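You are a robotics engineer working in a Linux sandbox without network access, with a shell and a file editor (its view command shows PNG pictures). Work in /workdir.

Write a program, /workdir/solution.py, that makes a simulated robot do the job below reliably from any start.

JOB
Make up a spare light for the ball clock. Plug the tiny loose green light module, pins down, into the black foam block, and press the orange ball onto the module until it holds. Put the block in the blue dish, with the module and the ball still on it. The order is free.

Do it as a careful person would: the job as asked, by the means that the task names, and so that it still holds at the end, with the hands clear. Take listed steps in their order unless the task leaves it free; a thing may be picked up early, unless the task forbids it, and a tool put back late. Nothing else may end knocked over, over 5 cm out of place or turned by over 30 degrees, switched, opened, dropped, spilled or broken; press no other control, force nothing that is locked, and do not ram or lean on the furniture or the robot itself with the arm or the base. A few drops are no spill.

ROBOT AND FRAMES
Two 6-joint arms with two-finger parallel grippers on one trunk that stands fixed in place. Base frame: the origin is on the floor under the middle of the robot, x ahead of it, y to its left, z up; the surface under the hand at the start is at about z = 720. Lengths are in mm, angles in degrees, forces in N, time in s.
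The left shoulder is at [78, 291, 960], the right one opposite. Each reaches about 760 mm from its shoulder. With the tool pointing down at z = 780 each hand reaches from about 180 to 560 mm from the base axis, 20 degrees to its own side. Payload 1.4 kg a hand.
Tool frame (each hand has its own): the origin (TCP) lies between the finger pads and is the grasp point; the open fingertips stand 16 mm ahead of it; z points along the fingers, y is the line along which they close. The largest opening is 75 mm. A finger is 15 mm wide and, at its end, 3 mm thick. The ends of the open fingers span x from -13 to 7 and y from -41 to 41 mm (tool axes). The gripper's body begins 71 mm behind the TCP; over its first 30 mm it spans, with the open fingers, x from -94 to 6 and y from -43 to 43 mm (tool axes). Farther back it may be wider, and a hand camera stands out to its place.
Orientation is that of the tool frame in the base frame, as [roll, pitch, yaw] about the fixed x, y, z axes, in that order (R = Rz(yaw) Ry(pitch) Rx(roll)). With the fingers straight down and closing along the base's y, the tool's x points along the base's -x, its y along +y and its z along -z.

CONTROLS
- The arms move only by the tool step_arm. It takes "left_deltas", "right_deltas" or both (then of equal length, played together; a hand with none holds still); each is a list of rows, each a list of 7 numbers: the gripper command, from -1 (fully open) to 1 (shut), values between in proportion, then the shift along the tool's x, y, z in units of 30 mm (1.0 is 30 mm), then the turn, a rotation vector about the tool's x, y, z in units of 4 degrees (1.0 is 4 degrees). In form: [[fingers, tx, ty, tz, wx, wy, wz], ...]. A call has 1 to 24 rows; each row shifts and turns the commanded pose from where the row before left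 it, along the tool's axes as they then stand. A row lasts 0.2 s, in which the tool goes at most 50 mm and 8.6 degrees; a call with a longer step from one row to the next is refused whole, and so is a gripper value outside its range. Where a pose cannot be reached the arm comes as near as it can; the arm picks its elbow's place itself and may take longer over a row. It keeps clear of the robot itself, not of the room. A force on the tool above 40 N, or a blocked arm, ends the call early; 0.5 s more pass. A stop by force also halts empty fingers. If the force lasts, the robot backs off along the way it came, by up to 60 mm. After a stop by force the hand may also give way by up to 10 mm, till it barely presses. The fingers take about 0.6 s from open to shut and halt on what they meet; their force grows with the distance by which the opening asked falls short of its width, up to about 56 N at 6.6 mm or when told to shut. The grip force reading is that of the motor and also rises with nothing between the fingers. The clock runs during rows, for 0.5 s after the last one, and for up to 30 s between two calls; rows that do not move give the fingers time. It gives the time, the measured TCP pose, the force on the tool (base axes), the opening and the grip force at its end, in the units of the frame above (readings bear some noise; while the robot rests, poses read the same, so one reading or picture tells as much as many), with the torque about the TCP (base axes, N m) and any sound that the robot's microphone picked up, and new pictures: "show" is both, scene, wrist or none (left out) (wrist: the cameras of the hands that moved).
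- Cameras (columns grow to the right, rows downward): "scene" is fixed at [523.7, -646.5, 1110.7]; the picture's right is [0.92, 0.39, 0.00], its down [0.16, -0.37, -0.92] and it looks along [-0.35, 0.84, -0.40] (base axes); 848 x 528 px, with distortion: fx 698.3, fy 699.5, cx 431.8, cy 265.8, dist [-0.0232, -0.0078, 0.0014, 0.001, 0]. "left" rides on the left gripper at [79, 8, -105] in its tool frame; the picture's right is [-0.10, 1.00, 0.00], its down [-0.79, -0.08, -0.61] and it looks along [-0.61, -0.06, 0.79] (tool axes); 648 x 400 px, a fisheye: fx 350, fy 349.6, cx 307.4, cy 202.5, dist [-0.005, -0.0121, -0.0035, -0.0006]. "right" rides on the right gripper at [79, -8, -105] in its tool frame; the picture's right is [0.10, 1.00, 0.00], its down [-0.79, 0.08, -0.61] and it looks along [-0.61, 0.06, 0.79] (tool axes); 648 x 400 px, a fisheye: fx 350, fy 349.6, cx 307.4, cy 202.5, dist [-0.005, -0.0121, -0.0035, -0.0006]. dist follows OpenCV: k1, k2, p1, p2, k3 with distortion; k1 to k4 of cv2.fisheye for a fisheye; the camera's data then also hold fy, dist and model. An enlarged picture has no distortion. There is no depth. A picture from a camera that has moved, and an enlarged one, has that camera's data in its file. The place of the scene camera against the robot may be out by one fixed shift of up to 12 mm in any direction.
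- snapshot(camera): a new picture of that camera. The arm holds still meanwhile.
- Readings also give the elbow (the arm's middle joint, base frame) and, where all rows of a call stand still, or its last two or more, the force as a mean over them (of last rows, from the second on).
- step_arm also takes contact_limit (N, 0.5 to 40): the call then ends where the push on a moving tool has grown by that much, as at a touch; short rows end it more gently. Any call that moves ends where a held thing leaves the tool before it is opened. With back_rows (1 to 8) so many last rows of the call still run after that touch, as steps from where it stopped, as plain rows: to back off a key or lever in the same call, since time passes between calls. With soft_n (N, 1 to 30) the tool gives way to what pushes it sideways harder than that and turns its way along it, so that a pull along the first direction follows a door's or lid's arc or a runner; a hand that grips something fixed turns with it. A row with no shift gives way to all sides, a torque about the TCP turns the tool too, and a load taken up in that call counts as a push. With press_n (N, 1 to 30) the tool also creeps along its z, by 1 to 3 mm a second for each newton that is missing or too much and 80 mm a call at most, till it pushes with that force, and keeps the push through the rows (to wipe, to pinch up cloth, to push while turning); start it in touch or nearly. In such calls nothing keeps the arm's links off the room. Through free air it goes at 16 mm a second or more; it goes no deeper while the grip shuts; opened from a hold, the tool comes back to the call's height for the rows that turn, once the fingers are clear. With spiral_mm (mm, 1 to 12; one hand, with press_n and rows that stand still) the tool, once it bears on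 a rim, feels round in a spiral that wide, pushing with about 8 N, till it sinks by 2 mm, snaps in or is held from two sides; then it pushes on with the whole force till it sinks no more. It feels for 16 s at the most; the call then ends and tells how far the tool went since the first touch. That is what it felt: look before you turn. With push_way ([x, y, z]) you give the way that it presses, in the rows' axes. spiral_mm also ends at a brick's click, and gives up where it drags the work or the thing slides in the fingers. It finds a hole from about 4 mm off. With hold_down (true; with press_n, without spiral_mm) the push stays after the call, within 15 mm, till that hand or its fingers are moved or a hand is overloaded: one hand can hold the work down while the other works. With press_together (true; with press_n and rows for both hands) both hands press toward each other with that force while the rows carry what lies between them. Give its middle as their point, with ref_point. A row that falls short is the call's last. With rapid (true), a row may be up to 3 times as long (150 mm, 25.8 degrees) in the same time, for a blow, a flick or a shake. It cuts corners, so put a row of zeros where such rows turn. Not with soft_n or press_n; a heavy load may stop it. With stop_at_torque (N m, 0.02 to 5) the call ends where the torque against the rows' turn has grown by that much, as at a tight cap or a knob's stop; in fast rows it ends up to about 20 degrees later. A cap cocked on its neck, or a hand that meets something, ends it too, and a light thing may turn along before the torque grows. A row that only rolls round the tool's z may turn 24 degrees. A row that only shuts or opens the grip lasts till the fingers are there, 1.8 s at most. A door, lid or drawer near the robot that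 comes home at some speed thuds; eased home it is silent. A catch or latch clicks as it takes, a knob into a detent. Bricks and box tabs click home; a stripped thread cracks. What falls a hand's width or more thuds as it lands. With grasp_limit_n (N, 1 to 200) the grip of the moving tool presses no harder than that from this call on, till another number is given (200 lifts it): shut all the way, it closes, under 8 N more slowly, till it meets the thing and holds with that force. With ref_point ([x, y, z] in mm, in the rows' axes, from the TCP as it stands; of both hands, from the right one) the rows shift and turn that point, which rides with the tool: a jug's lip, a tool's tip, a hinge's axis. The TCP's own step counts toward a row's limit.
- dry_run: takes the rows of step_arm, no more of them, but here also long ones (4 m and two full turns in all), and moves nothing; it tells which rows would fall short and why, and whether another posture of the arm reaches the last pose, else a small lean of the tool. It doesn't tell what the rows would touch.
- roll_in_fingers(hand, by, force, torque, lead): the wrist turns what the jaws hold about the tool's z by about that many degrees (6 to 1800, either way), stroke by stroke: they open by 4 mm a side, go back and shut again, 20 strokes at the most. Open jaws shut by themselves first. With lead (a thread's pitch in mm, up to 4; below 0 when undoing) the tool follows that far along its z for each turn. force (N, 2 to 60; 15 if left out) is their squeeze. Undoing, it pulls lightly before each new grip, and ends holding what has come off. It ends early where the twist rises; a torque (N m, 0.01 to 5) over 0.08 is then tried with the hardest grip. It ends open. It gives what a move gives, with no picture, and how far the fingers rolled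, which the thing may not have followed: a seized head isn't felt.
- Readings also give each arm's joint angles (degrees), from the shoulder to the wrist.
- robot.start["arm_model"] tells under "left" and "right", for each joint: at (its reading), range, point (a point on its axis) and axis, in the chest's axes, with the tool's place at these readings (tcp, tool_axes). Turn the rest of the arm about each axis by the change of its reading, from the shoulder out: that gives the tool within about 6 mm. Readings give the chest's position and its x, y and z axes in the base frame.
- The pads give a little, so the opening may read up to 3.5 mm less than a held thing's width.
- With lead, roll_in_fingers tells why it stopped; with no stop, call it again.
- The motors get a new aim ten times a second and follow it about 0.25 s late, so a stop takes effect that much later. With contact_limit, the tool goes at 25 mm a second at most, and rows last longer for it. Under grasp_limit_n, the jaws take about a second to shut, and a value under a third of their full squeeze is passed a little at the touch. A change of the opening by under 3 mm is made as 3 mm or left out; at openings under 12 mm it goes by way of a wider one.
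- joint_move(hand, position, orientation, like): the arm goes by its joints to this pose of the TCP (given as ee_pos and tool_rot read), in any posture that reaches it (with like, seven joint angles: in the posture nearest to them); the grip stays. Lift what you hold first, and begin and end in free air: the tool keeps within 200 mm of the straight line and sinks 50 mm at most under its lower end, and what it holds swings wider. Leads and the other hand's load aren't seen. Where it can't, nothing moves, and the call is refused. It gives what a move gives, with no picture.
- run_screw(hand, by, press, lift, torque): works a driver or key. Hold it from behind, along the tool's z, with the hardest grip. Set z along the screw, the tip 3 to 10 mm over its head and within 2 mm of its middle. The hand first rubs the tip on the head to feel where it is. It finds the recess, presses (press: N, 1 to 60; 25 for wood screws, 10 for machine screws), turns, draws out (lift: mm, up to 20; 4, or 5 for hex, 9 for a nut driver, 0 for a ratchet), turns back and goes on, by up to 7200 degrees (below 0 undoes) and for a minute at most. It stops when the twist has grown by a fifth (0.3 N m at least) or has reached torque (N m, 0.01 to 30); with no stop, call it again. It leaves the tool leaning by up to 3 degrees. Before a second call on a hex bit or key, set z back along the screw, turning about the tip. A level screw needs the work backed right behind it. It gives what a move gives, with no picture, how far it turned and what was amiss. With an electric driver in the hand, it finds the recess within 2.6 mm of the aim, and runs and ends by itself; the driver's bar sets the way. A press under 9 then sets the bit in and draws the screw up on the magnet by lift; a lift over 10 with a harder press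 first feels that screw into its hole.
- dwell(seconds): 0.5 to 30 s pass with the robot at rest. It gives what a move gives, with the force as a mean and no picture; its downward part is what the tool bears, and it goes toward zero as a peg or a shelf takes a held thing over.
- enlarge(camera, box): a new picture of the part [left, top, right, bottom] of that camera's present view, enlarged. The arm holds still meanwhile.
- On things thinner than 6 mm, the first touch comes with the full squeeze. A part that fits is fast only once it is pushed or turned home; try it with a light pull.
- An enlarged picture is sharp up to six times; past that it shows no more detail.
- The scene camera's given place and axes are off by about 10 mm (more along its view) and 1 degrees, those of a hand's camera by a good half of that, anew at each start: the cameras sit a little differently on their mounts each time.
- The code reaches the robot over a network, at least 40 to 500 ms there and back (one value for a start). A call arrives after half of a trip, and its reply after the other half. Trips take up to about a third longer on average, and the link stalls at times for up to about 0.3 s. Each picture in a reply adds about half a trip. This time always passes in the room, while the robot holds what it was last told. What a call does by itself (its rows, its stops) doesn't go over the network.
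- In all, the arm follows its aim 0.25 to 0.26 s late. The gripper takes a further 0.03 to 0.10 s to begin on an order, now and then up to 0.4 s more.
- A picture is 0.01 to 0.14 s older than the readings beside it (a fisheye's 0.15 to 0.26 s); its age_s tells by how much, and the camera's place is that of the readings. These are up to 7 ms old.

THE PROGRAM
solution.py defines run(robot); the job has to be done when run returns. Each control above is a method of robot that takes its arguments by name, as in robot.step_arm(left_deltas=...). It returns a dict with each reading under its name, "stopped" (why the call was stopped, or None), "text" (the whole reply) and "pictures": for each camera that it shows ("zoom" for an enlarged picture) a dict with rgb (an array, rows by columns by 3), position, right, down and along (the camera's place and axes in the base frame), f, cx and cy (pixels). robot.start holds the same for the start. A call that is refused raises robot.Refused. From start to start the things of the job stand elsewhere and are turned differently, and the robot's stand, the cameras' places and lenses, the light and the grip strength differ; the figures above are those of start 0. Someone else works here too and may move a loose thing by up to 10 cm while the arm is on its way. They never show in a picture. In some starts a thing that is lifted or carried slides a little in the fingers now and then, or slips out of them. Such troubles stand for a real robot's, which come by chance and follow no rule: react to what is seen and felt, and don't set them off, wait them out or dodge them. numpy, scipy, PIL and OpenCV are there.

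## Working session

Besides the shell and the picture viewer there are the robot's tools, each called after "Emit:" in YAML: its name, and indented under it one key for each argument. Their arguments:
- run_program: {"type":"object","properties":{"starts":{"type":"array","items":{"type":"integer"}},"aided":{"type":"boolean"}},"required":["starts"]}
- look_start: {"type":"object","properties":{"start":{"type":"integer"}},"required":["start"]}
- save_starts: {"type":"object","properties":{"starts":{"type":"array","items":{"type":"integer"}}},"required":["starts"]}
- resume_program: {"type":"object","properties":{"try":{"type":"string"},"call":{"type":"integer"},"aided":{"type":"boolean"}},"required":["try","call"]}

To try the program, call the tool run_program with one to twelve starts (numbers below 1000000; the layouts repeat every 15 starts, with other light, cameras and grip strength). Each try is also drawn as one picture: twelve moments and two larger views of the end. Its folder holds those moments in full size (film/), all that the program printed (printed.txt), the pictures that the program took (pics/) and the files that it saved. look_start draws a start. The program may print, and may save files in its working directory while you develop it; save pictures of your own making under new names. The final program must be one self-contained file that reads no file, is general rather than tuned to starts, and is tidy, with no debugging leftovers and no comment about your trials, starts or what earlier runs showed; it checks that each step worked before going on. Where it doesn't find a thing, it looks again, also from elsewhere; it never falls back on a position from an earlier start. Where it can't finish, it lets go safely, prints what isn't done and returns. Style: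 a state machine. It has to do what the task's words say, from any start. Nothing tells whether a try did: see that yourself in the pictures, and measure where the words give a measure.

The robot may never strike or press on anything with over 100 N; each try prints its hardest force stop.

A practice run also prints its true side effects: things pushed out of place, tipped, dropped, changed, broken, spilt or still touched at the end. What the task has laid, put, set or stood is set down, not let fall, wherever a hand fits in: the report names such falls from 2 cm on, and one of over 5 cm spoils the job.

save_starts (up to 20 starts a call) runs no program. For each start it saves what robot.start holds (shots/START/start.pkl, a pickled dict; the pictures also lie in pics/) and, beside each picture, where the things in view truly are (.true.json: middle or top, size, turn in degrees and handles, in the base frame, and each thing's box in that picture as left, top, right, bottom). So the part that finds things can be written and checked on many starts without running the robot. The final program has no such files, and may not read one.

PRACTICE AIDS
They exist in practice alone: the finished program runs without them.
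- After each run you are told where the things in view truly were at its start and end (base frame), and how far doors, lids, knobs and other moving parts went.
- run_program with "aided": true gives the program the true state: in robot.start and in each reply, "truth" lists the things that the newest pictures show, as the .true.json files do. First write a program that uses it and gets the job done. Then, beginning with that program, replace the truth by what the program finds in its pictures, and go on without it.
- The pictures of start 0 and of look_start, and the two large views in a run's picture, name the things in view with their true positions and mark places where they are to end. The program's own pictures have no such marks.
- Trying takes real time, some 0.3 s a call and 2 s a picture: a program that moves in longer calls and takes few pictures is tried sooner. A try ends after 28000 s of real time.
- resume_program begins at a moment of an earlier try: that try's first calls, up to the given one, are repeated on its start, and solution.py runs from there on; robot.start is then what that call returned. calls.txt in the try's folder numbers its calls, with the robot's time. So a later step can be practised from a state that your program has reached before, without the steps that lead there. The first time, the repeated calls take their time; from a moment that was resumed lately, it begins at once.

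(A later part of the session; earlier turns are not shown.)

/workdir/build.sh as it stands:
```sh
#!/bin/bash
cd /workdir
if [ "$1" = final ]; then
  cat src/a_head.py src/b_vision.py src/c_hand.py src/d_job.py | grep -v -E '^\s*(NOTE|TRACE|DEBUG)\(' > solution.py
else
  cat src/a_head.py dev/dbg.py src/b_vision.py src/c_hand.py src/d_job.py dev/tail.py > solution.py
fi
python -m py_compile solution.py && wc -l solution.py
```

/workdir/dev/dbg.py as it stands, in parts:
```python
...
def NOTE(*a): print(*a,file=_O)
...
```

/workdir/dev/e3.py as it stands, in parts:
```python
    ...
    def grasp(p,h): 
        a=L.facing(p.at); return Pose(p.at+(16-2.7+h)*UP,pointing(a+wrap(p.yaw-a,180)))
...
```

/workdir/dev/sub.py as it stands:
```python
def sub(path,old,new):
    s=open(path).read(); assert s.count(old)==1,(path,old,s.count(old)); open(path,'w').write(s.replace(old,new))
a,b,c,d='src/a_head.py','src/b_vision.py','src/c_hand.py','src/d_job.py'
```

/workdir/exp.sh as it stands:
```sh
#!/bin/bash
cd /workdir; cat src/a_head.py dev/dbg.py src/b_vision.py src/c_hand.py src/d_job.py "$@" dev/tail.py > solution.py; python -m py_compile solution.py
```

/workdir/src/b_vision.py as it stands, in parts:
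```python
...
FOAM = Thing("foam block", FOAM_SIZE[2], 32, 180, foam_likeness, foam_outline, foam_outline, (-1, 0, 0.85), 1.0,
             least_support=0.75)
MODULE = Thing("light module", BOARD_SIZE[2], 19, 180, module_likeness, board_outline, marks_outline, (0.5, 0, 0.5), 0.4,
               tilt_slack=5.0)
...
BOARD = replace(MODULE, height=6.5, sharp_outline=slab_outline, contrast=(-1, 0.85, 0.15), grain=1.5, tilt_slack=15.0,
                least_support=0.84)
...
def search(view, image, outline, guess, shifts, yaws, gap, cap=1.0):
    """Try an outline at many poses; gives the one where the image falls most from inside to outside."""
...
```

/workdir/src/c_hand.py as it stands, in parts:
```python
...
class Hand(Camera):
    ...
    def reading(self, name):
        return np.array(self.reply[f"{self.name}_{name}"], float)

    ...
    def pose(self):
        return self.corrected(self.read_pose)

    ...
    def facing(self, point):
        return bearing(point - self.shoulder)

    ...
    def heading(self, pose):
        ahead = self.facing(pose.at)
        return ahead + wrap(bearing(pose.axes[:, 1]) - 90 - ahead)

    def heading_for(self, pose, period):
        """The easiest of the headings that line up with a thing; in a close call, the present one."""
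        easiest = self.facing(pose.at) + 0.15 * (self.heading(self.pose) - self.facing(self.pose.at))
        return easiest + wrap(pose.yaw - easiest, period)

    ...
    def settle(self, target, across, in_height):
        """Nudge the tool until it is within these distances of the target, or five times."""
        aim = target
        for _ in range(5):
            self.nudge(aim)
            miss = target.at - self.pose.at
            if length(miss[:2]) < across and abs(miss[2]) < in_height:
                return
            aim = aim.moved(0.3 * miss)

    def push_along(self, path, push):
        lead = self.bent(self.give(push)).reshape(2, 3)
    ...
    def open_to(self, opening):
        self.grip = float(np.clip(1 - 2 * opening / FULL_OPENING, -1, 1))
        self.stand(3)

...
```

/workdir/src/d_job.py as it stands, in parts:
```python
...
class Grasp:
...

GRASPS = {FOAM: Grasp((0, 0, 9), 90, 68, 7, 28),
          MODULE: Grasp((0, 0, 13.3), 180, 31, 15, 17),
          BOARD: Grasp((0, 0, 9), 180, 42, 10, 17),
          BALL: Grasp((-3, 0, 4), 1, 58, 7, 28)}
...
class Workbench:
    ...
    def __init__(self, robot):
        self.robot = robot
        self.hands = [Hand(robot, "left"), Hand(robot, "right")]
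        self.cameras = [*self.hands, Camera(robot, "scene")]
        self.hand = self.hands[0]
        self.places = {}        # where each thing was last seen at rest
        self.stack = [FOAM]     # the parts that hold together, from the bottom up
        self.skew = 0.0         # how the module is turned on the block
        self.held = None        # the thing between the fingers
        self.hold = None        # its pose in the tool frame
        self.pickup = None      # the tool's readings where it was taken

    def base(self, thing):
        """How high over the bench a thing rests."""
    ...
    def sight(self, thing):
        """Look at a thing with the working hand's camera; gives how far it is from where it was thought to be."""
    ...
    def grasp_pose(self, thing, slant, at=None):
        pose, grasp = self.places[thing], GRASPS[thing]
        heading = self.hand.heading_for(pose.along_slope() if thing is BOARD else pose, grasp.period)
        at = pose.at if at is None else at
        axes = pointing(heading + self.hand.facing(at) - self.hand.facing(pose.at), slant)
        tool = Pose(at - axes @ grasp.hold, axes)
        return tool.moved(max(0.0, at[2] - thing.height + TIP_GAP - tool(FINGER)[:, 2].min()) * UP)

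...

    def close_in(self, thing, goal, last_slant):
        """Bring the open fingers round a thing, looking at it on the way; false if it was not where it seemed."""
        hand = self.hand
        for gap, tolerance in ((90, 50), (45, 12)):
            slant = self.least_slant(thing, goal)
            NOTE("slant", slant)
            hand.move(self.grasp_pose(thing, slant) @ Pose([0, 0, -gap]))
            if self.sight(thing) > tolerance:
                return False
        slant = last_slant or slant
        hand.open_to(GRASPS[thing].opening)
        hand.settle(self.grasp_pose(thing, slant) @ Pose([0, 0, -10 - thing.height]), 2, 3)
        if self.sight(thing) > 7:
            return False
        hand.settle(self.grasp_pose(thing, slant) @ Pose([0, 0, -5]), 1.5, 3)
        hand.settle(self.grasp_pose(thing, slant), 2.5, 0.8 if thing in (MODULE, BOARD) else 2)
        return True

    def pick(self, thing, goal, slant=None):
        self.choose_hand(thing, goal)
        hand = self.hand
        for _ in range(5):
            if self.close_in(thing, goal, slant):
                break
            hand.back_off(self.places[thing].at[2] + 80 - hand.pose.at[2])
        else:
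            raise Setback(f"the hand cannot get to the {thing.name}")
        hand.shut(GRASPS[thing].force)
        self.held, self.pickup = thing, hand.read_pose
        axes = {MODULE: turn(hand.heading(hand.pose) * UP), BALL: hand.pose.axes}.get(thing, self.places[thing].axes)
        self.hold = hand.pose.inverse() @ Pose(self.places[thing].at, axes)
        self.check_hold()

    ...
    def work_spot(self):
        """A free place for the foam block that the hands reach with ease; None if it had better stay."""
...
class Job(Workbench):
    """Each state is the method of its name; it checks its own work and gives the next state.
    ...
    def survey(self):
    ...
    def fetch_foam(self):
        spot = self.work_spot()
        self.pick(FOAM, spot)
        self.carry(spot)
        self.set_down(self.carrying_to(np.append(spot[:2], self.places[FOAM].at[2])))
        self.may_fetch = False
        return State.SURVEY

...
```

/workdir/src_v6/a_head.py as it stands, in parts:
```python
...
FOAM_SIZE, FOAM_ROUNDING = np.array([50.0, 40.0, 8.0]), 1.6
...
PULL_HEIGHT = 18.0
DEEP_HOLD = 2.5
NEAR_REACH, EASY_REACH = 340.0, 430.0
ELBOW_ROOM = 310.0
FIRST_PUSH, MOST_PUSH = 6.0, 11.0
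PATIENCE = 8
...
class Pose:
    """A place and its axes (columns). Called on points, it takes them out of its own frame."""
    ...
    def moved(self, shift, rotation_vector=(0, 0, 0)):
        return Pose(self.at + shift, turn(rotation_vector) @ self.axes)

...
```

Emit:
run_program:
  starts: [412,413,414,415,416,417,418,419,420,421,422,423]

```text
start 412: the program ran to its end; ended at 1004 s after 883 calls; force stops 2, the hardest at 40 N; side effects: none; picture: runs/071_start412/film.png
truly, at the start (base frame, mm): black foam block middle [410.0, -49.0, 724.0], turned 162.0 degrees; light module from the foam block middle [316.0, 189.0, 724.0], turned -94.0 degrees; blue dish middle [284.0, -76.0, 731.0], turned -145.0 degrees; ping pong ball middle [480.0, -40.0, 740.0], turned -90.0 degrees; green carrier board middle [545.0, -355.0, 757.0], turned -86.0 degrees; offcut tin middle [635.0, -245.0, 761.0], turned -84.0 degrees; tester contact slider middle [497.0, 278.0, 745.0], slid to -0.0 (shut 0.0, open 12.0); cell tester middle [515.0, 310.0, 733.0], turned -90.0 degrees; red timekeeper module middle [732.0, -72.0, 734.0], turned -104.0 degrees; ping pong ball middle [742.0, -39.0, 755.0], turned -104.0 degrees; black jumper wire middle [758.0, -83.0, 775.0]; brass wool pot middle [665.0, -385.0, 763.0], turned -90.0 degrees; hour light module middle [742.0, -39.0, 736.0], turned -104.0 degrees; soldering iron middle [640.0, -465.0, 787.0], turned 0.0 degrees; teal jumper wire middle [778.0, -65.0, 802.0]; clear blister tub middle [781.0, -139.0, 768.0], turned -158.0 degrees
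truly, at the end (base frame, mm): black foam block middle [449.0, -91.0, 724.0], turned 162.0 degrees; light module from the foam block middle [316.0, 189.0, 724.0], turned -94.0 degrees; blue dish middle [284.0, -76.0, 731.0], turned -145.0 degrees; ping pong ball middle [480.0, -40.0, 740.0], turned -90.0 degrees; sleeve offcut middle [622.0, -240.0, 757.0], turned -98.0 degrees; offcut tin middle [635.0, -245.0, 761.0], turned -84.0 degrees; sleeve offcut middle [635.0, -245.0, 757.0], turned -84.0 degrees; sleeve offcut middle [648.0, -250.0, 757.0], turned -70.0 degrees; white jumper wire middle [705.0, -13.0, 756.0]; blue jumper wire middle [702.0, -9.0, 753.0]; yellow jumper wire middle [701.0, -6.0, 749.0]; teal jumper wire middle [714.0, -3.0, 755.0]; green carrier board middle [545.0, -355.0, 757.0], turned -86.0 degrees; red timekeeper module middle [732.0, -72.0, 734.0], turned -104.0 degrees; ping pong ball middle [742.0, -39.0, 755.0], turned -104.0 degrees; red timekeeper supply wire breadboard plug middle [746.0, -80.0, 740.0], turned -104.0 degrees
truly, parts that move: tester contact slider slides from 0 (shut) to 12 (open) mm: -0 at the start, -0 to -0 on the way, -0 at the end
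FETCH_FOAM: the foam block is not between the fingers
PUT_BACK: stopped in row 1 (right hand): the force on the tool passed its limit at 40 N (the readings are from after the stop); the commanded pose is now the measured one
FETCH_FOAM: the foam block is not between the fingers
FETCH_FOAM: the foam block is not between the fingers
FETCH_FOAM: the foam block is not between the fingers
FETCH_FOAM: the foam block is not between the fingers
FETCH_FOAM: the foam block is not between the fingers
FETCH_FOAM: the foam block is not between the fingers
FETCH_FOAM: the foam block is not between the fingers
FETCH_FOAM: the foam block is not between the fingers
FETCH_FOAM: the foam block is not between the fingers
FETCH_FOAM: stopped in row 1 (right hand): the force on the tool passed its limit at 40 N (the readings are from after the stop); the commanded pose is now the measured one
FETCH_FOAM: the foam block is not between the fingers
Not done: the module is not plugged into the foam block; the ball is not on the module; the block is not in the dish.

start 413: the program ran to its end; ended at 228 s after 342 calls; force stops 0; side effects: none; picture: runs/071_start413/film.png
truly, at the start (base frame, mm): black foam block middle [455.0, 63.0, 724.0], turned -36.0 degrees; light module from the foam block middle [388.0, 216.0, 724.0], turned -98.0 degrees; blue dish middle [429.0, -92.0, 731.0], turned -97.0 degrees; ping pong ball middle [530.0, 10.0, 740.0], turned -90.0 degrees; green carrier board middle [595.0, -305.0, 757.0], turned -86.0 degrees; tester contact slider middle [547.0, 328.0, 745.0], slid to -0.0 (shut 0.0, open 12.0); offcut tin middle [685.0, -195.0, 761.0], turned -84.0 degrees; cell tester middle [565.0, 360.0, 733.0], turned -90.0 degrees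; alkaline cell middle [518.0, 490.0, 729.0], turned -90.0 degrees; alkaline cell middle [538.0, 490.0, 729.0], turned -90.0 degrees; soldering iron middle [690.0, -415.0, 787.0], turned 0.0 degrees; brass wool pot middle [715.0, -335.0, 763.0], turned -90.0 degrees; small cell tray middle [550.0, 490.0, 726.0], turned -90.0 degrees; rechargeable cell middle [558.0, 490.0, 729.0], turned -90.0 degrees; white jumper wire middle [755.0, 37.0, 756.0]; blue jumper wire middle [752.0, 41.0, 753.0]
truly, at the end (base frame, mm): black foam block middle [431.0, -90.0, 726.0], turned -71.0 degrees; light module from the foam block middle [431.0, -90.0, 734.0], turned -71.0 degrees; blue dish middle [429.0, -92.0, 731.0], turned -97.0 degrees; ping pong ball middle [431.0, -90.0, 753.0], turned -125.0 degrees; tester contact slider middle [547.0, 328.0, 745.0], slid to -0.0 (shut 0.0, open 12.0); green carrier board middle [595.0, -305.0, 757.0], turned -86.0 degrees; alkaline cell middle [518.0, 490.0, 729.0], turned -90.0 degrees; cell tester middle [565.0, 360.0, 733.0], turned -90.0 degrees; alkaline cell middle [538.0, 490.0, 729.0], turned -90.0 degrees; small cell tray middle [550.0, 490.0, 726.0], turned -90.0 degrees; rechargeable cell middle [558.0, 490.0, 729.0], turned -90.0 degrees; offcut tin middle [685.0, -195.0, 761.0], turned -84.0 degrees
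truly, parts that move: tester contact slider slides from 0 (shut) to 12 (open) mm: -0 at the start, -0 to -0 on the way, -0 at the end
The spare light stands in the dish.

start 414: the program ran to its end; ended at 261 s after 351 calls; force stops 0; side effects: none; picture: runs/071_start414/film.png
truly, at the start (base frame, mm): black foam block middle [473.0, -2.0, 724.0], turned 37.0 degrees; light module from the foam block middle [336.0, 193.0, 724.0], turned -36.0 degrees; blue dish middle [372.0, -262.0, 731.0], turned 118.0 degrees; ping pong ball middle [530.0, -90.0, 740.0], turned -90.0 degrees; alkaline cell middle [518.0, 390.0, 729.0], turned -90.0 degrees; green carrier board middle [595.0, -405.0, 757.0], turned -86.0 degrees; alkaline cell middle [538.0, 390.0, 729.0], turned -90.0 degrees; sponge middle [550.0, 505.0, 736.0]; small cell tray middle [550.0, 390.0, 726.0], turned -90.0 degrees; rechargeable cell middle [558.0, 390.0, 729.0], turned -90.0 degrees; red flat cell tub middle [530.0, 605.0, 745.0], turned -90.0 degrees; rechargeable cell middle [578.0, 390.0, 729.0], turned -90.0 degrees; offcut tin middle [685.0, -295.0, 761.0], turned -84.0 degrees; tester contact slider middle [547.0, 228.0, 745.0], slid to -0.0 (shut 0.0, open 12.0); cell tester middle [565.0, 260.0, 733.0], turned -90.0 degrees
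truly, at the end (base frame, mm): black foam block middle [373.0, -264.0, 726.0], turned 8.0 degrees; light module from the foam block middle [373.0, -264.0, 734.0], turned -172.0 degrees; blue dish middle [372.0, -262.0, 731.0], turned 118.0 degrees; ping pong ball middle [373.0, -264.0, 753.0], turned -108.0 degrees; alkaline cell middle [518.0, 390.0, 729.0], turned -90.0 degrees; alkaline cell middle [538.0, 390.0, 729.0], turned -90.0 degrees; tester contact slider middle [547.0, 228.0, 745.0], slid to -0.0 (shut 0.0, open 12.0); small cell tray middle [550.0, 390.0, 726.0], turned -90.0 degrees; rechargeable cell middle [558.0, 390.0, 729.0], turned -90.0 degrees; cell tester middle [565.0, 260.0, 733.0], turned -90.0 degrees; rechargeable cell middle [578.0, 390.0, 729.0], turned -90.0 degrees; green carrier board middle [595.0, -405.0, 757.0], turned -86.0 degrees; sponge middle [550.0, 505.0, 736.0]
truly, parts that move: tester contact slider slides from 0 (shut) to 12 (open) mm: -0 at the start, -0 to -0 on the way, -0 at the end
The spare light stands in the dish.

start 415: the program ran to its end; ended at 284 s after 431 calls; force stops 0; side effects: none; picture: runs/071_start415/film.png
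truly, at the start (base frame, mm): black foam block middle [523.0, 127.0, 724.0], turned -55.0 degrees; light module from the foam block middle [389.0, 146.0, 724.0], turned -15.0 degrees; blue dish middle [362.0, 25.0, 731.0], turned 68.0 degrees; ping pong ball middle [580.0, 10.0, 740.0], turned -90.0 degrees; green carrier board middle [645.0, -305.0, 757.0], turned -86.0 degrees; tester contact slider middle [597.0, 329.0, 745.0], slid to -0.0 (shut 0.0, open 12.0)
truly, at the end (base frame, mm): black foam block middle [364.0, 30.0, 726.0], turned -59.0 degrees; light module from the foam block middle [364.0, 30.0, 734.0], turned -59.0 degrees; blue dish middle [362.0, 25.0, 731.0], turned 68.0 degrees; ping pong ball middle [364.0, 30.0, 753.0], turned -73.0 degrees; tester contact slider middle [597.0, 329.0, 745.0], slid to -0.0 (shut 0.0, open 12.0); green carrier board middle [645.0, -305.0, 757.0], turned -86.0 degrees; alkaline cell middle [568.0, 490.0, 729.0], turned -90.0 degrees
truly, parts that move: tester contact slider slides from 0 (shut) to 12 (open) mm: -0 at the start, -0 to -0 on the way, -0 at the end; black binding post turns from 0 (shut) to 270 (open) degrees: -0 at the start, -0 to -0 on the way, -0 at the end
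The spare light stands in the dish.

start 416: the program ran to its end; ended at 230 s after 278 calls; force stops 0; side effects: none; picture: runs/071_start416/film.png
truly, at the start (base frame, mm): black foam block middle [436.0, 113.0, 724.0], turned 2.0 degrees; light module from the foam block middle [337.0, 232.0, 724.0], turned -139.0 degrees; blue dish middle [374.0, -150.0, 731.0], turned 38.0 degrees; ping pong ball middle [480.0, 10.0, 740.0], turned -90.0 degrees; tester contact slider middle [497.0, 328.0, 745.0], slid to -0.0 (shut 0.0, open 12.0); green carrier board middle [545.0, -305.0, 757.0], turned -86.0 degrees; offcut tin middle [635.0, -195.0, 761.0], turned -84.0 degrees; cell tester middle [515.0, 360.0, 733.0], turned -90.0 degrees; alkaline cell middle [468.0, 490.0, 729.0], turned -90.0 degrees; soldering iron middle [640.0, -415.0, 787.0], turned 0.0 degrees
truly, at the end (base frame, mm): black foam block middle [379.0, -149.0, 726.0], turned -21.0 degrees; light module from the foam block middle [379.0, -149.0, 734.0], turned 159.0 degrees; blue dish middle [374.0, -150.0, 731.0], turned 38.0 degrees; ping pong ball middle [379.0, -149.0, 753.0], turned -104.0 degrees; tester contact slider middle [497.0, 328.0, 745.0], slid to -0.0 (shut 0.0, open 12.0); green carrier board middle [545.0, -305.0, 757.0], turned -86.0 degrees; alkaline cell middle [468.0, 490.0, 729.0], turned -90.0 degrees; cell tester middle [515.0, 360.0, 733.0], turned -90.0 degrees; alkaline cell middle [488.0, 490.0, 729.0], turned -90.0 degrees; small cell tray middle [500.0, 490.0, 726.0], turned -90.0 degrees; rechargeable cell middle [508.0, 490.0, 729.0], turned -90.0 degrees; offcut tin middle [635.0, -195.0, 761.0], turned -84.0 degrees; rechargeable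 cell middle [528.0, 490.0, 729.0], turned -90.0 degrees; soldering iron middle [640.0, -415.0, 787.0], turned 0.0 degrees
truly, parts that move: tester contact slider slides from 0 (shut) to 12 (open) mm: -0 at the start, -0 to -0 on the way, -0 at the end
The spare light stands in the dish.

start 417: the program ran to its end; ended at 381 s after 340 calls; force stops 0; side effects: none; picture: runs/071_start417/film.png
truly, at the start (base frame, mm): black foam block middle [483.0, -21.0, 724.0], turned -161.0 degrees; light module from the foam block middle [284.0, 19.0, 724.0], turned -122.0 degrees; blue dish middle [366.0, -249.0, 731.0], turned 3.0 degrees; green carrier board middle [545.0, -405.0, 757.0], turned -86.0 degrees; ping pong ball middle [480.0, -90.0, 740.0], turned -90.0 degrees; tester contact slider middle [497.0, 228.0, 745.0], slid to -0.0 (shut 0.0, open 12.0); sleeve offcut middle [622.0, -290.0, 757.0], turned -98.0 degrees; bare copper lead middle [605.0, -380.0, 754.0], turned -70.0 degrees; offcut tin middle [635.0, -295.0, 761.0], turned -84.0 degrees; cell tester middle [515.0, 260.0, 733.0], turned -90.0 degrees; soldering iron middle [640.0, -515.0, 787.0], turned 0.0 degrees; brass wool pot middle [665.0, -435.0, 763.0], turned -90.0 degrees; alkaline cell middle [468.0, 390.0, 729.0], turned -90.0 degrees; alkaline cell middle [488.0, 390.0, 729.0], turned -90.0 degrees; iron rest middle [650.0, -515.0, 775.0], turned -90.0 degrees; small cell tray middle [500.0, 390.0, 726.0], turned -90.0 degrees
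truly, at the end (base frame, mm): black foam block middle [364.0, -250.0, 726.0], turned 174.0 degrees; light module from the foam block middle [364.0, -250.0, 734.0], turned -6.0 degrees; blue dish middle [366.0, -249.0, 731.0], turned 3.0 degrees; ping pong ball middle [364.0, -250.0, 753.0], turned -107.0 degrees; alkaline cell middle [468.0, 390.0, 729.0], turned -90.0 degrees; alkaline cell middle [488.0, 390.0, 729.0], turned -90.0 degrees; tester contact slider middle [497.0, 228.0, 745.0], slid to -0.0 (shut 0.0, open 12.0); small cell tray middle [500.0, 390.0, 726.0], turned -90.0 degrees; rechargeable cell middle [508.0, 390.0, 729.0], turned -90.0 degrees; cell tester middle [515.0, 260.0, 733.0], turned -90.0 degrees; rechargeable cell middle [528.0, 390.0, 729.0], turned -90.0 degrees; sponge middle [500.0, 505.0, 736.0]; green carrier board middle [545.0, -405.0, 757.0], turned -86.0 degrees; sleeve offcut middle [622.0, -290.0, 757.0], turned -98.0 degrees; offcut tin middle [635.0, -295.0, 761.0], turned -84.0 degrees; bare copper lead middle [605.0, -380.0, 754.0], turned -70.0 degrees
truly, parts that move: tester contact slider slides from 0 (shut) to 12 (open) mm: -0 at the start, -0 to -0 on the way, -0 at the end
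The spare light stands in the dish.

start 418: the program ran to its end; ended at 454 s after 444 calls; force stops 0; side effects: none; picture: runs/071_start418/film.png
truly, at the start (base frame, mm): black foam block middle [449.0, -76.0, 724.0], turned 8.0 degrees; light module from the foam block middle [291.0, 83.0, 724.0], turned 115.0 degrees; blue dish middle [378.0, -211.0, 731.0], turned 33.0 degrees; ping pong ball middle [530.0, -40.0, 740.0], turned -90.0 degrees; tester contact slider middle [547.0, 278.0, 745.0], slid to -0.0 (shut 0.0, open 12.0); green carrier board middle [595.0, -355.0, 757.0], turned -86.0 degrees; cell tester middle [565.0, 310.0, 733.0], turned -90.0 degrees; bare copper lead middle [655.0, -330.0, 754.0], turned -70.0 degrees; sleeve offcut middle [672.0, -240.0, 757.0], turned -98.0 degrees; offcut tin middle [685.0, -245.0, 761.0], turned -84.0 degrees; sleeve offcut middle [685.0, -245.0, 757.0], turned -84.0 degrees
truly, at the end (base frame, mm): black foam block middle [379.0, -213.0, 726.0], turned -5.0 degrees; light module from the foam block middle [379.0, -213.0, 734.0], turned 176.0 degrees; blue dish middle [378.0, -211.0, 731.0], turned 33.0 degrees; ping pong ball middle [379.0, -213.0, 753.0], turned -103.0 degrees; alkaline cell middle [518.0, 440.0, 729.0], turned -90.0 degrees; tester contact slider middle [547.0, 278.0, 745.0], slid to -0.0 (shut 0.0, open 12.0); alkaline cell middle [538.0, 440.0, 729.0], turned -90.0 degrees; green carrier board middle [595.0, -355.0, 757.0], turned -86.0 degrees; cell tester middle [565.0, 310.0, 733.0], turned -90.0 degrees; small cell tray middle [550.0, 440.0, 726.0], turned -90.0 degrees; rechargeable cell middle [558.0, 440.0, 729.0], turned -90.0 degrees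; rechargeable cell middle [578.0, 440.0, 729.0], turned -90.0 degrees; sleeve offcut middle [672.0, -240.0, 757.0], turned -98.0 degrees
truly, parts that move: tester contact slider slides from 0 (shut) to 12 (open) mm: -0 at the start, -0 to -0 on the way, -0 at the end
PULL_PART: the light module does not go home
The spare light stands in the dish.

start 419: the program ran to its end; ended at 288 s after 331 calls; force stops 0; side effects: none; picture: runs/071_start419/film.png
truly, at the start (base frame, mm): black foam block middle [494.0, 175.0, 724.0], turned 75.0 degrees; light module from the foam block middle [367.0, 92.0, 724.0], turned -17.0 degrees; blue dish middle [332.0, -145.0, 731.0], turned -64.0 degrees; ping pong ball middle [580.0, 10.0, 740.0], turned -90.0 degrees; tester contact slider middle [597.0, 329.0, 745.0], slid to -0.0 (shut 0.0, open 12.0); cell tester middle [615.0, 360.0, 733.0], turned -90.0 degrees; alkaline cell middle [568.0, 490.0, 729.0], turned -90.0 degrees; alkaline cell middle [588.0, 490.0, 729.0], turned -90.0 degrees; small cell tray middle [600.0, 490.0, 726.0], turned -90.0 degrees; rechargeable cell middle [608.0, 490.0, 729.0], turned -90.0 degrees
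truly, at the end (base frame, mm): black foam block middle [333.0, -142.0, 726.0], turned 24.0 degrees; light module from the foam block middle [333.0, -142.0, 734.0], turned 24.0 degrees; blue dish middle [332.0, -145.0, 731.0], turned -64.0 degrees; ping pong ball middle [333.0, -142.0, 753.0], turned -131.0 degrees; green carrier board middle [645.0, -305.0, 757.0], turned -86.0 degrees; tester contact slider middle [597.0, 329.0, 745.0], slid to -0.0 (shut 0.0, open 12.0); alkaline cell middle [568.0, 490.0, 729.0], turned -90.0 degrees
truly, parts that move: tester contact slider slides from 0 (shut) to 12 (open) mm: -0 at the start, -0 to -0 on the way, -0 at the end
The spare light stands in the dish.

start 420: the program ran to its end; ended at 228 s after 305 calls; force stops 0; side effects: none; picture: runs/071_start420/film.png
truly, at the start (base frame, mm): black foam block middle [396.0, 63.0, 724.0], turned -21.0 degrees; light module from the foam block middle [271.0, 194.0, 724.0], turned 134.0 degrees; blue dish middle [351.0, -160.0, 731.0], turned -145.0 degrees; ping pong ball middle [480.0, -40.0, 740.0], turned -90.0 degrees; tester contact slider middle [497.0, 279.0, 745.0], slid to -0.0 (shut 0.0, open 12.0); green carrier board middle [545.0, -355.0, 757.0], turned -86.0 degrees; cell tester middle [515.0, 310.0, 733.0], turned -90.0 degrees; offcut tin middle [635.0, -245.0, 761.0], turned -84.0 degrees; alkaline cell middle [468.0, 440.0, 729.0], turned -90.0 degrees; alkaline cell middle [488.0, 440.0, 729.0], turned -90.0 degrees; small cell tray middle [500.0, 440.0, 726.0], turned -90.0 degrees; rechargeable cell middle [508.0, 440.0, 729.0], turned -90.0 degrees
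truly, at the end (base frame, mm): black foam block middle [353.0, -160.0, 726.0], turned -53.0 degrees; light module from the foam block middle [353.0, -160.0, 734.0], turned 127.0 degrees; blue dish middle [351.0, -160.0, 731.0], turned -145.0 degrees; ping pong ball middle [353.0, -160.0, 753.0], turned -97.0 degrees; tester contact slider middle [497.0, 279.0, 745.0], slid to -0.0 (shut 0.0, open 12.0); alkaline cell middle [468.0, 440.0, 729.0], turned -90.0 degrees; alkaline cell middle [488.0, 440.0, 729.0], turned -90.0 degrees; cell tester middle [515.0, 310.0, 733.0], turned -90.0 degrees; green carrier board middle [545.0, -355.0, 757.0], turned -86.0 degrees; small cell tray middle [500.0, 440.0, 726.0], turned -90.0 degrees; rechargeable cell middle [508.0, 440.0, 729.0], turned -90.0 degrees; rechargeable cell middle [528.0, 440.0, 729.0], turned -90.0 degrees; offcut tin middle [635.0, -245.0, 761.0], turned -84.0 degrees; sponge middle [500.0, 555.0, 736.0]
truly, parts that move: tester contact slider slides from 0 (shut) to 12 (open) mm: -0 at the start, -0 to -0 on the way, -0 at the end
The spare light stands in the dish.

start 421: the program ran to its end; ended at 254 s after 323 calls; force stops 0; side effects: none; picture: runs/071_start421/film.png
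truly, at the start (base frame, mm): black foam block middle [475.0, 58.0, 724.0], turned -63.0 degrees; light module from the foam block middle [339.0, 164.0, 724.0], turned 78.0 degrees; blue dish middle [329.0, -182.0, 731.0], turned -127.0 degrees; ping pong ball middle [530.0, -40.0, 740.0], turned -90.0 degrees; green carrier board middle [595.0, -355.0, 757.0], turned -86.0 degrees; alkaline cell middle [518.0, 440.0, 729.0], turned -90.0 degrees; offcut tin middle [685.0, -245.0, 761.0], turned -84.0 degrees; alkaline cell middle [538.0, 440.0, 729.0], turned -90.0 degrees; small cell tray middle [550.0, 440.0, 726.0], turned -90.0 degrees; sponge middle [550.0, 555.0, 736.0]; rechargeable cell middle [558.0, 440.0, 729.0], turned -90.0 degrees; rechargeable cell middle [578.0, 440.0, 729.0], turned -90.0 degrees; red flat cell tub middle [530.0, 655.0, 745.0], turned -90.0 degrees; tester contact slider middle [547.0, 278.0, 745.0], slid to -0.0 (shut 0.0, open 12.0); cell tester middle [565.0, 310.0, 733.0], turned -90.0 degrees
truly, at the end (base frame, mm): black foam block middle [327.0, -183.0, 726.0], turned -100.0 degrees; light module from the foam block middle [327.0, -183.0, 734.0], turned 80.0 degrees; blue dish middle [329.0, -182.0, 731.0], turned -127.0 degrees; ping pong ball middle [327.0, -183.0, 753.0], turned -96.0 degrees; alkaline cell middle [518.0, 440.0, 729.0], turned -90.0 degrees; tester contact slider middle [547.0, 278.0, 745.0], slid to -0.0 (shut 0.0, open 12.0); alkaline cell middle [538.0, 440.0, 729.0], turned -90.0 degrees; cell tester middle [565.0, 310.0, 733.0], turned -90.0 degrees; green carrier board middle [595.0, -355.0, 757.0], turned -86.0 degrees; small cell tray middle [550.0, 440.0, 726.0], turned -90.0 degrees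; rechargeable cell middle [558.0, 440.0, 729.0], turned -90.0 degrees; rechargeable cell middle [578.0, 440.0, 729.0], turned -90.0 degrees
truly, parts that move: tester contact slider slides from 0 (shut) to 12 (open) mm: -0 at the start, -0 to -0 on the way, -0 at the end
The spare light stands in the dish.

start 422: the program ran to its end; ended at 272 s after 368 calls; force stops 0; side effects: none; picture: runs/071_start422/film.png
truly, at the start (base frame, mm): black foam block middle [430.0, 14.0, 724.0], turned 63.0 degrees; light module from the foam block middle [372.0, 194.0, 724.0], turned 170.0 degrees; blue dish middle [243.0, -95.0, 731.0], turned 16.0 degrees; ping pong ball middle [480.0, -90.0, 740.0], turned -90.0 degrees; tester contact slider middle [497.0, 228.0, 745.0], slid to -0.0 (shut 0.0, open 12.0); cell tester middle [515.0, 260.0, 733.0], turned -90.0 degrees; alkaline cell middle [468.0, 390.0, 729.0], turned -90.0 degrees; alkaline cell middle [488.0, 390.0, 729.0], turned -90.0 degrees; rechargeable cell middle [508.0, 390.0, 729.0], turned -90.0 degrees; small cell tray middle [500.0, 390.0, 726.0], turned -90.0 degrees; offcut tin middle [635.0, -295.0, 761.0], turned -84.0 degrees; rechargeable cell middle [528.0, 390.0, 729.0], turned -90.0 degrees; green carrier board middle [545.0, -405.0, 757.0], turned -86.0 degrees; red timekeeper module middle [732.0, -122.0, 734.0], turned -104.0 degrees; ping pong ball middle [742.0, -89.0, 755.0], turned -104.0 degrees; ping pong ball middle [753.0, -42.0, 755.0], turned -104.0 degrees
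truly, at the end (base frame, mm): black foam block middle [244.0, -94.0, 726.0], turned 62.0 degrees; light module from the foam block middle [244.0, -94.0, 734.0], turned 63.0 degrees; blue dish middle [243.0, -95.0, 731.0], turned 16.0 degrees; ping pong ball middle [244.0, -94.0, 753.0], turned -67.0 degrees; alkaline cell middle [468.0, 390.0, 729.0], turned -90.0 degrees; alkaline cell middle [488.0, 390.0, 729.0], turned -90.0 degrees; tester contact slider middle [497.0, 228.0, 745.0], slid to -0.0 (shut 0.0, open 12.0); small cell tray middle [500.0, 390.0, 726.0], turned -90.0 degrees; rechargeable cell middle [508.0, 390.0, 729.0], turned -90.0 degrees; cell tester middle [515.0, 260.0, 733.0], turned -90.0 degrees; rechargeable cell middle [528.0, 390.0, 729.0], turned -90.0 degrees; sponge middle [500.0, 505.0, 736.0]; green carrier board middle [545.0, -405.0, 757.0], turned -86.0 degrees; offcut tin middle [635.0, -295.0, 761.0], turned -84.0 degrees; red flat cell tub middle [480.0, 605.0, 745.0], turned -90.0 degrees
truly, parts that move: tester contact slider slides from 0 (shut) to 12 (open) mm: -0 at the start, -0 to -0 on the way, -0 at the end; third right parts cabinet drawer slides from 0 (shut) to 125 (open) mm: 0 at the start, 0 to 0 on the way, 0 at the end; second right parts cabinet drawer slides from 0 (shut) to 125 (open) mm: 0 at the start, 0 to 0 on the way, 0 at the end; bottom right parts cabinet drawer slides from 0 (shut) to 125 (open) mm: 0 at the start, 0 to 0 on the way, 0 at the end
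The spare light stands in the dish.

start 423: the program ran to its end; ended at 239 s after 321 calls; force stops 0; side effects: none; picture: runs/071_start423/film.png
truly, at the start (base frame, mm): black foam block middle [461.0, -111.0, 724.0], turned -136.0 degrees; light module from the foam block middle [327.0, 45.0, 724.0], turned 171.0 degrees; blue dish middle [245.0, -114.0, 731.0], turned -172.0 degrees; ping pong ball middle [530.0, -90.0, 740.0], turned -90.0 degrees; green carrier board middle [595.0, -405.0, 757.0], turned -86.0 degrees; tester contact slider middle [547.0, 228.0, 745.0], slid to -0.0 (shut 0.0, open 12.0); offcut tin middle [685.0, -295.0, 761.0], turned -84.0 degrees; cell tester middle [565.0, 260.0, 733.0], turned -90.0 degrees
truly, at the end (base frame, mm): black foam block middle [245.0, -112.0, 726.0], turned -117.0 degrees; light module from the foam block middle [245.0, -112.0, 734.0], turned 63.0 degrees; blue dish middle [245.0, -114.0, 731.0], turned -172.0 degrees; ping pong ball middle [245.0, -112.0, 753.0], turned -68.0 degrees; alkaline cell middle [518.0, 390.0, 729.0], turned -90.0 degrees; alkaline cell middle [538.0, 390.0, 729.0], turned -90.0 degrees; tester contact slider middle [547.0, 228.0, 745.0], slid to -0.0 (shut 0.0, open 12.0); small cell tray middle [550.0, 390.0, 726.0], turned -90.0 degrees; rechargeable cell middle [558.0, 390.0, 729.0], turned -90.0 degrees; cell tester middle [565.0, 260.0, 733.0], turned -90.0 degrees; rechargeable cell middle [578.0, 390.0, 729.0], turned -90.0 degrees; sponge middle [550.0, 505.0, 736.0]; green carrier board middle [595.0, -405.0, 757.0], turned -86.0 degrees
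truly, parts that move: tester contact slider slides from 0 (shut) to 12 (open) mm: -0 at the start, -0 to -0 on the way, -0 at the end
The spare light stands in the dish.
```

View /workdir/runs/071_start412/film.png

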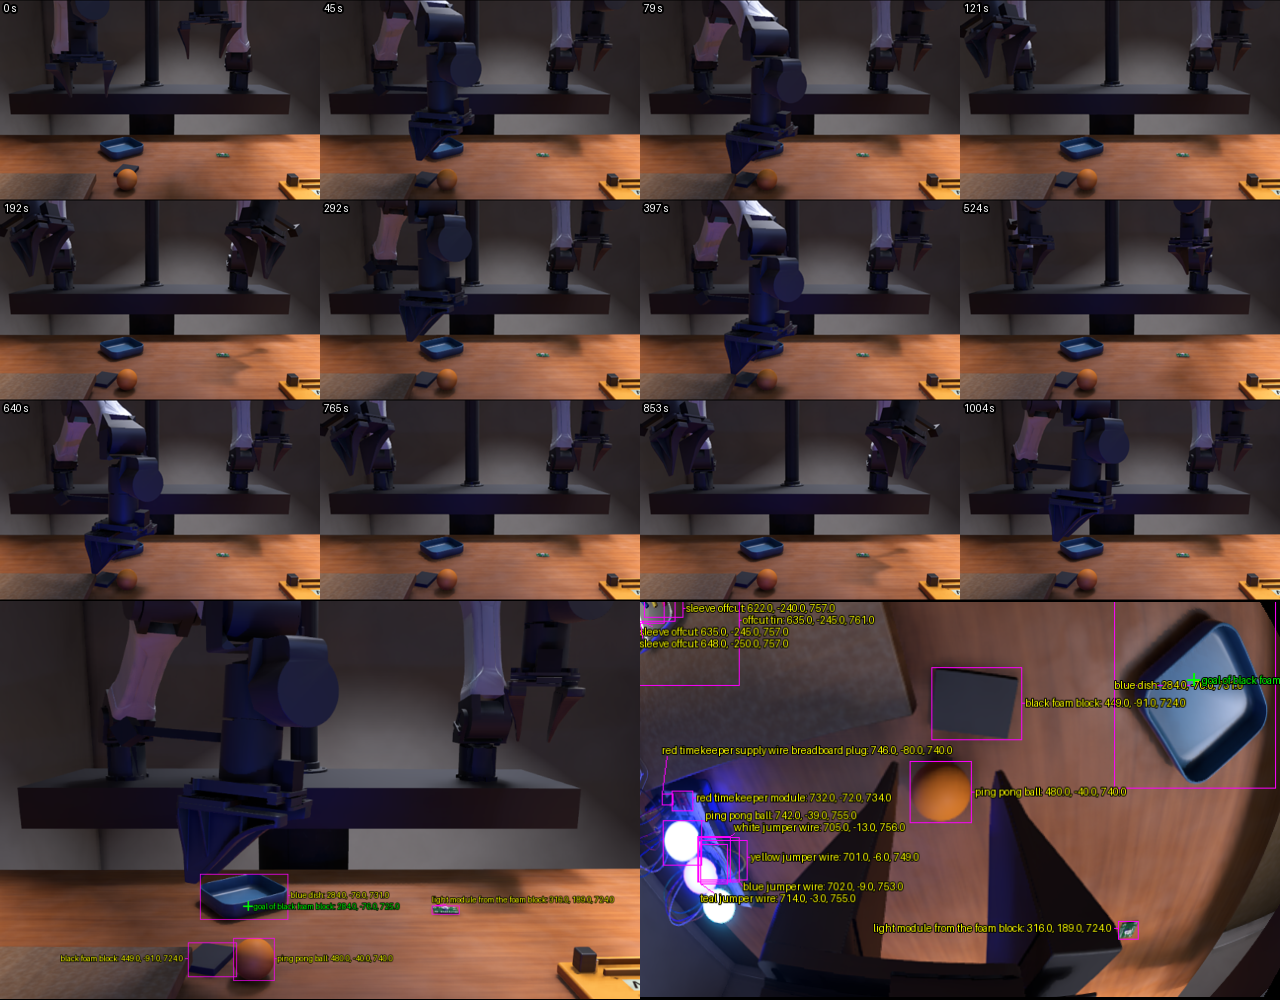

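```bash
cd /workdir; ls runs/071_start412/pics | head -50 | tr '\n' ' '; grep -v dry_run runs/071_start412/calls.txt | head -70 | cut -c1-130
```

```text
000_left.json 000_left.png 000_right.json 000_right.png 000_scene.json 000_scene.png 004_zoom.json 004_zoom.png 009_zoom.json 009_zoom.png 010_left.json 010_left.png 011_right.json 011_right.png 012_scene.json 012_scene.png 013_zoom.json 013_zoom.png 014_zoom.json 014_zoom.png 015_zoom.json 015_zoom.png 017_zoom.json 017_zoom.png 030_right.json 030_right.png 032_zoom.json 032_zoom.png 036_right.json 036_right.png 037_zoom.json 037_zoom.png 046_right.json 046_right.png 047_zoom.json 047_zoom.png 051_right.json 051_right.png 052_zoom.json 052_zoom.png 068_right.json 068_right.png 069_zoom.json 069_zoom.png 118_left.json 118_left.png 119_right.json 119_right.png 120_scene.json 120_scene.png 2 2.3 s step_arm
3 3.4 s joint_move
4 3.8 s enlarge
6 6.7 s step_arm
7 7.8 s joint_move
8 8.2 s enlarge
9 8.9 s snapshot
10 9.5 s snapshot
11 10.0 s snapshot
12 12.1 s enlarge
13 14.0 s enlarge
14 15.8 s enlarge
15 17.3 s enlarge
22 22.5 s step_arm
23 23.5 s joint_move
26 27.4 s step_arm
27 27.7 s snapshot
28 28.6 s enlarge
31 31.6 s step_arm
32 31.9 s snapshot
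33 32.9 s enlarge
36 36.4 s step_arm
39 38.9 s step_arm
40 39.3 s snapshot
41 40.2 s enlarge
44 43.4 s step_arm
45 43.7 s snapshot
46 44.6 s enlarge
48 47.6 s step_arm
50 50.3 s step_arm
52 52.0 s step_arm
54 53.7 s step_arm
56 55.4 s step_arm
58 57.3 s step_arm
59 57.6 s snapshot
60 58.6 s enlarge
62 61.1 s step_arm
64 63.0 s step_arm
66 64.9 s step_arm
68 66.8 s step_arm
70 68.8 s step_arm
72 71.4 s step_arm
74 73.3 s step_arm
76 75.2 s step_arm
78 77.2 s step_arm
80 79.1 s step_arm
82 85.4 s step_arm
84 88.8 s step_arm
86 90.7 s step_arm
88 93.9 s step_arm
90 96.1 s step_arm
93 99.3 s step_arm
95 102.0 s step_arm
96 103.2 s joint_move
98 106.3 s step_arm
99 107.4 s joint_move
100 107.8 s snapshot
101 108.3 s snapshot
102 108.9 s snapshot
103 111.0 s enlarge
104 113.2 s enlarge
105 114.9 s enlarge
106 116.4 s enlarge
111 121.3 s step_arm
112 122.4 s joint_move
115 126.2 s step_arm
116 126.7 s snapshot
117 127.6 s enlarge
120 130.8 s step_arm
121 131.2 s snapshot
```

```bash
cd /workdir && cat > dev/e18.py <<'E'
def run(robot):
    J=Job(robot); print(J.survey()); h=J.hands[1]; s=h.settle
    def settle(t,a,b):
        s(t,a,b); print('target',t.at,'at',h.pose.at,'head',round(h.heading(h.pose)),'F',h.reading('wrist_force'),'tips',h.pose([[0,h.opening/2,16],[0,-h.opening/2,16]]).ravel())
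    h.settle=settle
    try: J.pick(FOAM,J.work_spot())
    except Setback as e: print(e)
E
./exp.sh dev/e18.py; python - <<'E'
import re,glob,numpy as np
# how far above its command does the tool rest in ordinary near moves?
v=[]
for f in sorted(glob.glob('runs/05[0-6]_*/trace.txt')):
    st=''
    for l in open(f):
        if l.startswith('STATE'): st=l.split()[1]
        m=re.search(r' n(\d+) at\[(.*?)\] lead\[(.*?)\].* w([\d.]+) g([\d.]+)',l)
        if m and st in('PICK_PART','PICK_LIGHT','FETCH_FOAM') and float(m[5])<2:
            at=np.array(m[2].split(),float); ld=np.array(m[3].replace('-',' -').split(),float)
            if at[2]<790: v.append(ld[2])
print(len(v),np.percentile(v,[0,.1,1,5,50,95,100]))
E
```

```text
1480 [-13.7    -13.0521 -11.721   -9.      -4.7      1.805    9.8   ]
```

Emit:
resume_program:
  try: "071_start412"
  call: 102

```text
start 412: the program ran to its end; ended at 183 s after 67 calls; force stops 1, the hardest at 40 N; side effects: none; picture: runs/072_start412/film.png
truly, at the start (base frame, mm): black foam block middle [410.0, -49.0, 724.0], turned 162.0 degrees; light module from the foam block middle [316.0, 189.0, 724.0], turned -94.0 degrees; blue dish middle [284.0, -76.0, 731.0], turned -145.0 degrees; ping pong ball middle [480.0, -40.0, 740.0], turned -90.0 degrees; green carrier board middle [545.0, -355.0, 757.0], turned -86.0 degrees; offcut tin middle [635.0, -245.0, 761.0], turned -84.0 degrees; tester contact slider middle [497.0, 278.0, 745.0], slid to -0.0 (shut 0.0, open 12.0); cell tester middle [515.0, 310.0, 733.0], turned -90.0 degrees; red timekeeper module middle [732.0, -72.0, 734.0], turned -104.0 degrees; ping pong ball middle [742.0, -39.0, 755.0], turned -104.0 degrees; black jumper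 wire middle [758.0, -83.0, 775.0]; brass wool pot middle [665.0, -385.0, 763.0], turned -90.0 degrees; hour light module middle [742.0, -39.0, 736.0], turned -104.0 degrees; soldering iron middle [640.0, -465.0, 787.0], turned 0.0 degrees; teal jumper wire middle [778.0, -65.0, 802.0]; clear blister tub middle [781.0, -139.0, 768.0], turned -158.0 degrees
truly, at the end (base frame, mm): black foam block middle [449.0, -91.0, 724.0], turned 162.0 degrees; light module from the foam block middle [316.0, 189.0, 724.0], turned -94.0 degrees; blue dish middle [284.0, -76.0, 731.0], turned -145.0 degrees; ping pong ball middle [480.0, -40.0, 740.0], turned -90.0 degrees; sleeve offcut middle [635.0, -245.0, 757.0], turned -84.0 degrees; offcut tin middle [635.0, -245.0, 761.0], turned -84.0 degrees; sleeve offcut middle [648.0, -250.0, 757.0], turned -70.0 degrees; blue jumper wire middle [702.0, -9.0, 753.0]; yellow jumper wire middle [701.0, -6.0, 749.0]; white jumper wire middle [705.0, -13.0, 756.0]; teal jumper wire middle [714.0, -3.0, 755.0]; white front data wire hour plug middle [724.0, -38.0, 740.0], turned -104.0 degrees; red timekeeper module middle [732.0, -72.0, 734.0], turned -104.0 degrees; green carrier board middle [545.0, -355.0, 757.0], turned -86.0 degrees; red timekeeper supply wire breadboard plug middle [746.0, -80.0, 740.0], turned -104.0 degrees; ping pong ball middle [742.0, -39.0, 755.0], turned -104.0 degrees
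truly, parts that move: tester contact slider slides from 0 (shut) to 12 (open) mm: -0 at the start, -0 to -0 on the way, -0 at the end
State.FETCH_FOAM
target [444.9 -88.4 754.7] at [445.8 -88.9 766.4] head 66 F [ 0.7  2.2 12. ] tips [ 415.   -75.7  749.6  477.  -102.8  751.2]
target [444.9 -88.3 739.8] at [446.1 -89.8 763.8] head 66 F [-9.2 -2.8 22.1] tips [ 415.7  -77.   746.2  477.5 -104.3  749.5]
target [444.9 -88.3 734.8] at [446.3 -89.7 763. ] head 66 F [-7.2 -0.4 25. ] tips [ 416.   -77.1  745.2  477.6 -104.3  748.9]
the foam block is not between the fingers
```

```bash
cd /workdir && python - <<'E'
exec(open('dev/sub.py').read())
sub(a,"DEEP_HOLD = 2.5\n","DEEP_HOLD = 2.5\nHELD_UP = 7.0\nSWERVE = 50.0\n")
sub(c,'''    def heading_for(self, pose, period):
        """The easiest of the headings that line up with a thing; in a close call, the present one."""
        easiest = self.facing(pose.at) + 0.15 * (self.heading(self.pose) - self.facing(self.pose.at))
''','''    def heading_for(self, pose, period, swerve=0.0):
        """The easiest of the headings that line up with a thing; in a close call, the present one."""
        easiest = self.facing(pose.at) + (swerve or 0.15 * (self.heading(self.pose) - self.facing(self.pose.at)))
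''')
sub(c,'''        """Nudge the tool until it is within these distances of the target, or five times."""
        aim = target
        for _ in range(5):
''','''        """Nudge the tool until it is within these distances of the target; false if something holds it up."""
        aim = target
        for again in range(5):
''')
sub(c,'''                return
            aim = aim.moved(0.3 * miss)
''','''                break
            if again and miss[2] < -HELD_UP:
                NOTE("held up", miss)
                return False
            aim = aim.moved(0.3 * miss)
        return True
''')
sub(d,"FOAM: Grasp((0, 0, 9), 90, 68, 7, 28)","FOAM: Grasp((0, 0, 9), 90, 56, 7, 28)")
sub(d,'''        self.pickup = None      # the tool's readings where it was taken
''','''        self.pickup = None      # the tool's readings where it was taken
        self.swerve = 0.0       # how far the grasp is turned to get past something beside the thing
''')
sub(d,"else pose, grasp.period)","else pose, grasp.period, self.swerve)")
sub(d,'''    def close_in(self, thing, goal, last_slant):
        """Bring the open fingers round a thing, looking at it on the way; false if it was not where it seemed."""
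''','''    def sink_to(self, thing, slant, gap, across, in_height):
        """Go down to so far from a grasp. If something holds the fingers up, the next try turns them the other way."""
        hand = self.hand
        free = hand.settle(self.grasp_pose(thing, slant) @ Pose([0, 0, -gap]), across, in_height)
        if not free:
            self.swerve = np.copysign(SWERVE, hand.facing(hand.pose.at) - hand.heading(hand.pose))
        return free

    def close_in(self, thing, goal, last_slant):
        """Bring the open fingers round a thing, looking at it on the way; false if that has to begin anew."""
''')
sub(d,'''        hand.open_to(GRASPS[thing].opening)
        hand.settle(self.grasp_pose(thing, slant) @ Pose([0, 0, -10 - thing.height]), 2, 3)
        if self.sight(thing) > 7:
            return False
        hand.settle(self.grasp_pose(thing, slant) @ Pose([0, 0, -5]), 1.5, 3)
        hand.settle(self.grasp_pose(thing, slant), 2.5, 0.8 if thing in (MODULE, BOARD) else 2)
        return True
''','''        by_ends = thing is FOAM and abs(hand.pose.axes[:, 1] @ self.places[FOAM].axes[:, 0]) > 0.7
        hand.open_to(GRASPS[thing].opening + by_ends * (FOAM_SIZE[0] - FOAM_SIZE[1]))
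        return (self.sink_to(thing, slant, 10 + thing.height, 2, 3)
                and self.sight(thing) < 7
                and self.sink_to(thing, slant, 5, 1.5, 3)
                and self.sink_to(thing, slant, 0, 2.5, 0.8 if thing in (MODULE, BOARD) else 2))
''')
sub(d,'''    def pick(self, thing, goal, slant=None):
''','''    def pick(self, thing, goal, slant=None):
        self.swerve = 0.0
''')
sub(d,'''        spot = self.work_spot()
        self.pick(FOAM, spot)
''','''        spot, self.may_fetch = self.work_spot(), self.setbacks < 2
        self.pick(FOAM, spot)
''')
E
./build.sh
```

```text
1243 solution.py
```

Emit:
resume_program:
  try: "071_start412"
  call: 102
  aided: true

```text
start 412: the program ran to its end; ended at 476 s after 335 calls; force stops 0; side effects: none; picture: runs/073_start412/film.png
truly, at the start (base frame, mm): black foam block middle [410.0, -49.0, 724.0], turned 162.0 degrees; light module from the foam block middle [316.0, 189.0, 724.0], turned -94.0 degrees; blue dish middle [284.0, -76.0, 731.0], turned -145.0 degrees; ping pong ball middle [480.0, -40.0, 740.0], turned -90.0 degrees; green carrier board middle [545.0, -355.0, 757.0], turned -86.0 degrees; offcut tin middle [635.0, -245.0, 761.0], turned -84.0 degrees; tester contact slider middle [497.0, 278.0, 745.0], slid to -0.0 (shut 0.0, open 12.0); cell tester middle [515.0, 310.0, 733.0], turned -90.0 degrees; red timekeeper module middle [732.0, -72.0, 734.0], turned -104.0 degrees; ping pong ball middle [742.0, -39.0, 755.0], turned -104.0 degrees; black jumper wire middle [758.0, -83.0, 775.0]; brass wool pot middle [665.0, -385.0, 763.0], turned -90.0 degrees; hour light module middle [742.0, -39.0, 736.0], turned -104.0 degrees; soldering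 iron middle [640.0, -465.0, 787.0], turned 0.0 degrees; teal jumper wire middle [778.0, -65.0, 802.0]; clear blister tub middle [781.0, -139.0, 768.0], turned -158.0 degrees
truly, at the end (base frame, mm): black foam block middle [284.0, -79.0, 726.0], turned -174.0 degrees; light module from the foam block middle [284.0, -79.0, 734.0], turned 6.0 degrees; blue dish middle [284.0, -76.0, 731.0], turned -145.0 degrees; ping pong ball middle [284.0, -79.0, 753.0], turned -76.0 degrees; tester contact slider middle [497.0, 278.0, 745.0], slid to -0.0 (shut 0.0, open 12.0); alkaline cell middle [468.0, 440.0, 729.0], turned -90.0 degrees; alkaline cell middle [488.0, 440.0, 729.0], turned -90.0 degrees; cell tester middle [515.0, 310.0, 733.0], turned -90.0 degrees; green carrier board middle [545.0, -355.0, 757.0], turned -86.0 degrees; small cell tray middle [500.0, 440.0, 726.0], turned -90.0 degrees; rechargeable cell middle [508.0, 440.0, 729.0], turned -90.0 degrees; rechargeable cell middle [528.0, 440.0, 729.0], turned -90.0 degrees; offcut tin middle [635.0, -245.0, 761.0], turned -84.0 degrees; sponge middle [500.0, 555.0, 736.0]
truly, parts that move: tester contact slider slides from 0 (shut) to 12 (open) mm: -0 at the start, -0 to -0 on the way, -0 at the end; black binding post turns from 0 (shut) to 270 (open) degrees: -0 at the start, -0 to -0 on the way, -0 at the end
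The spare light stands in the dish.
```

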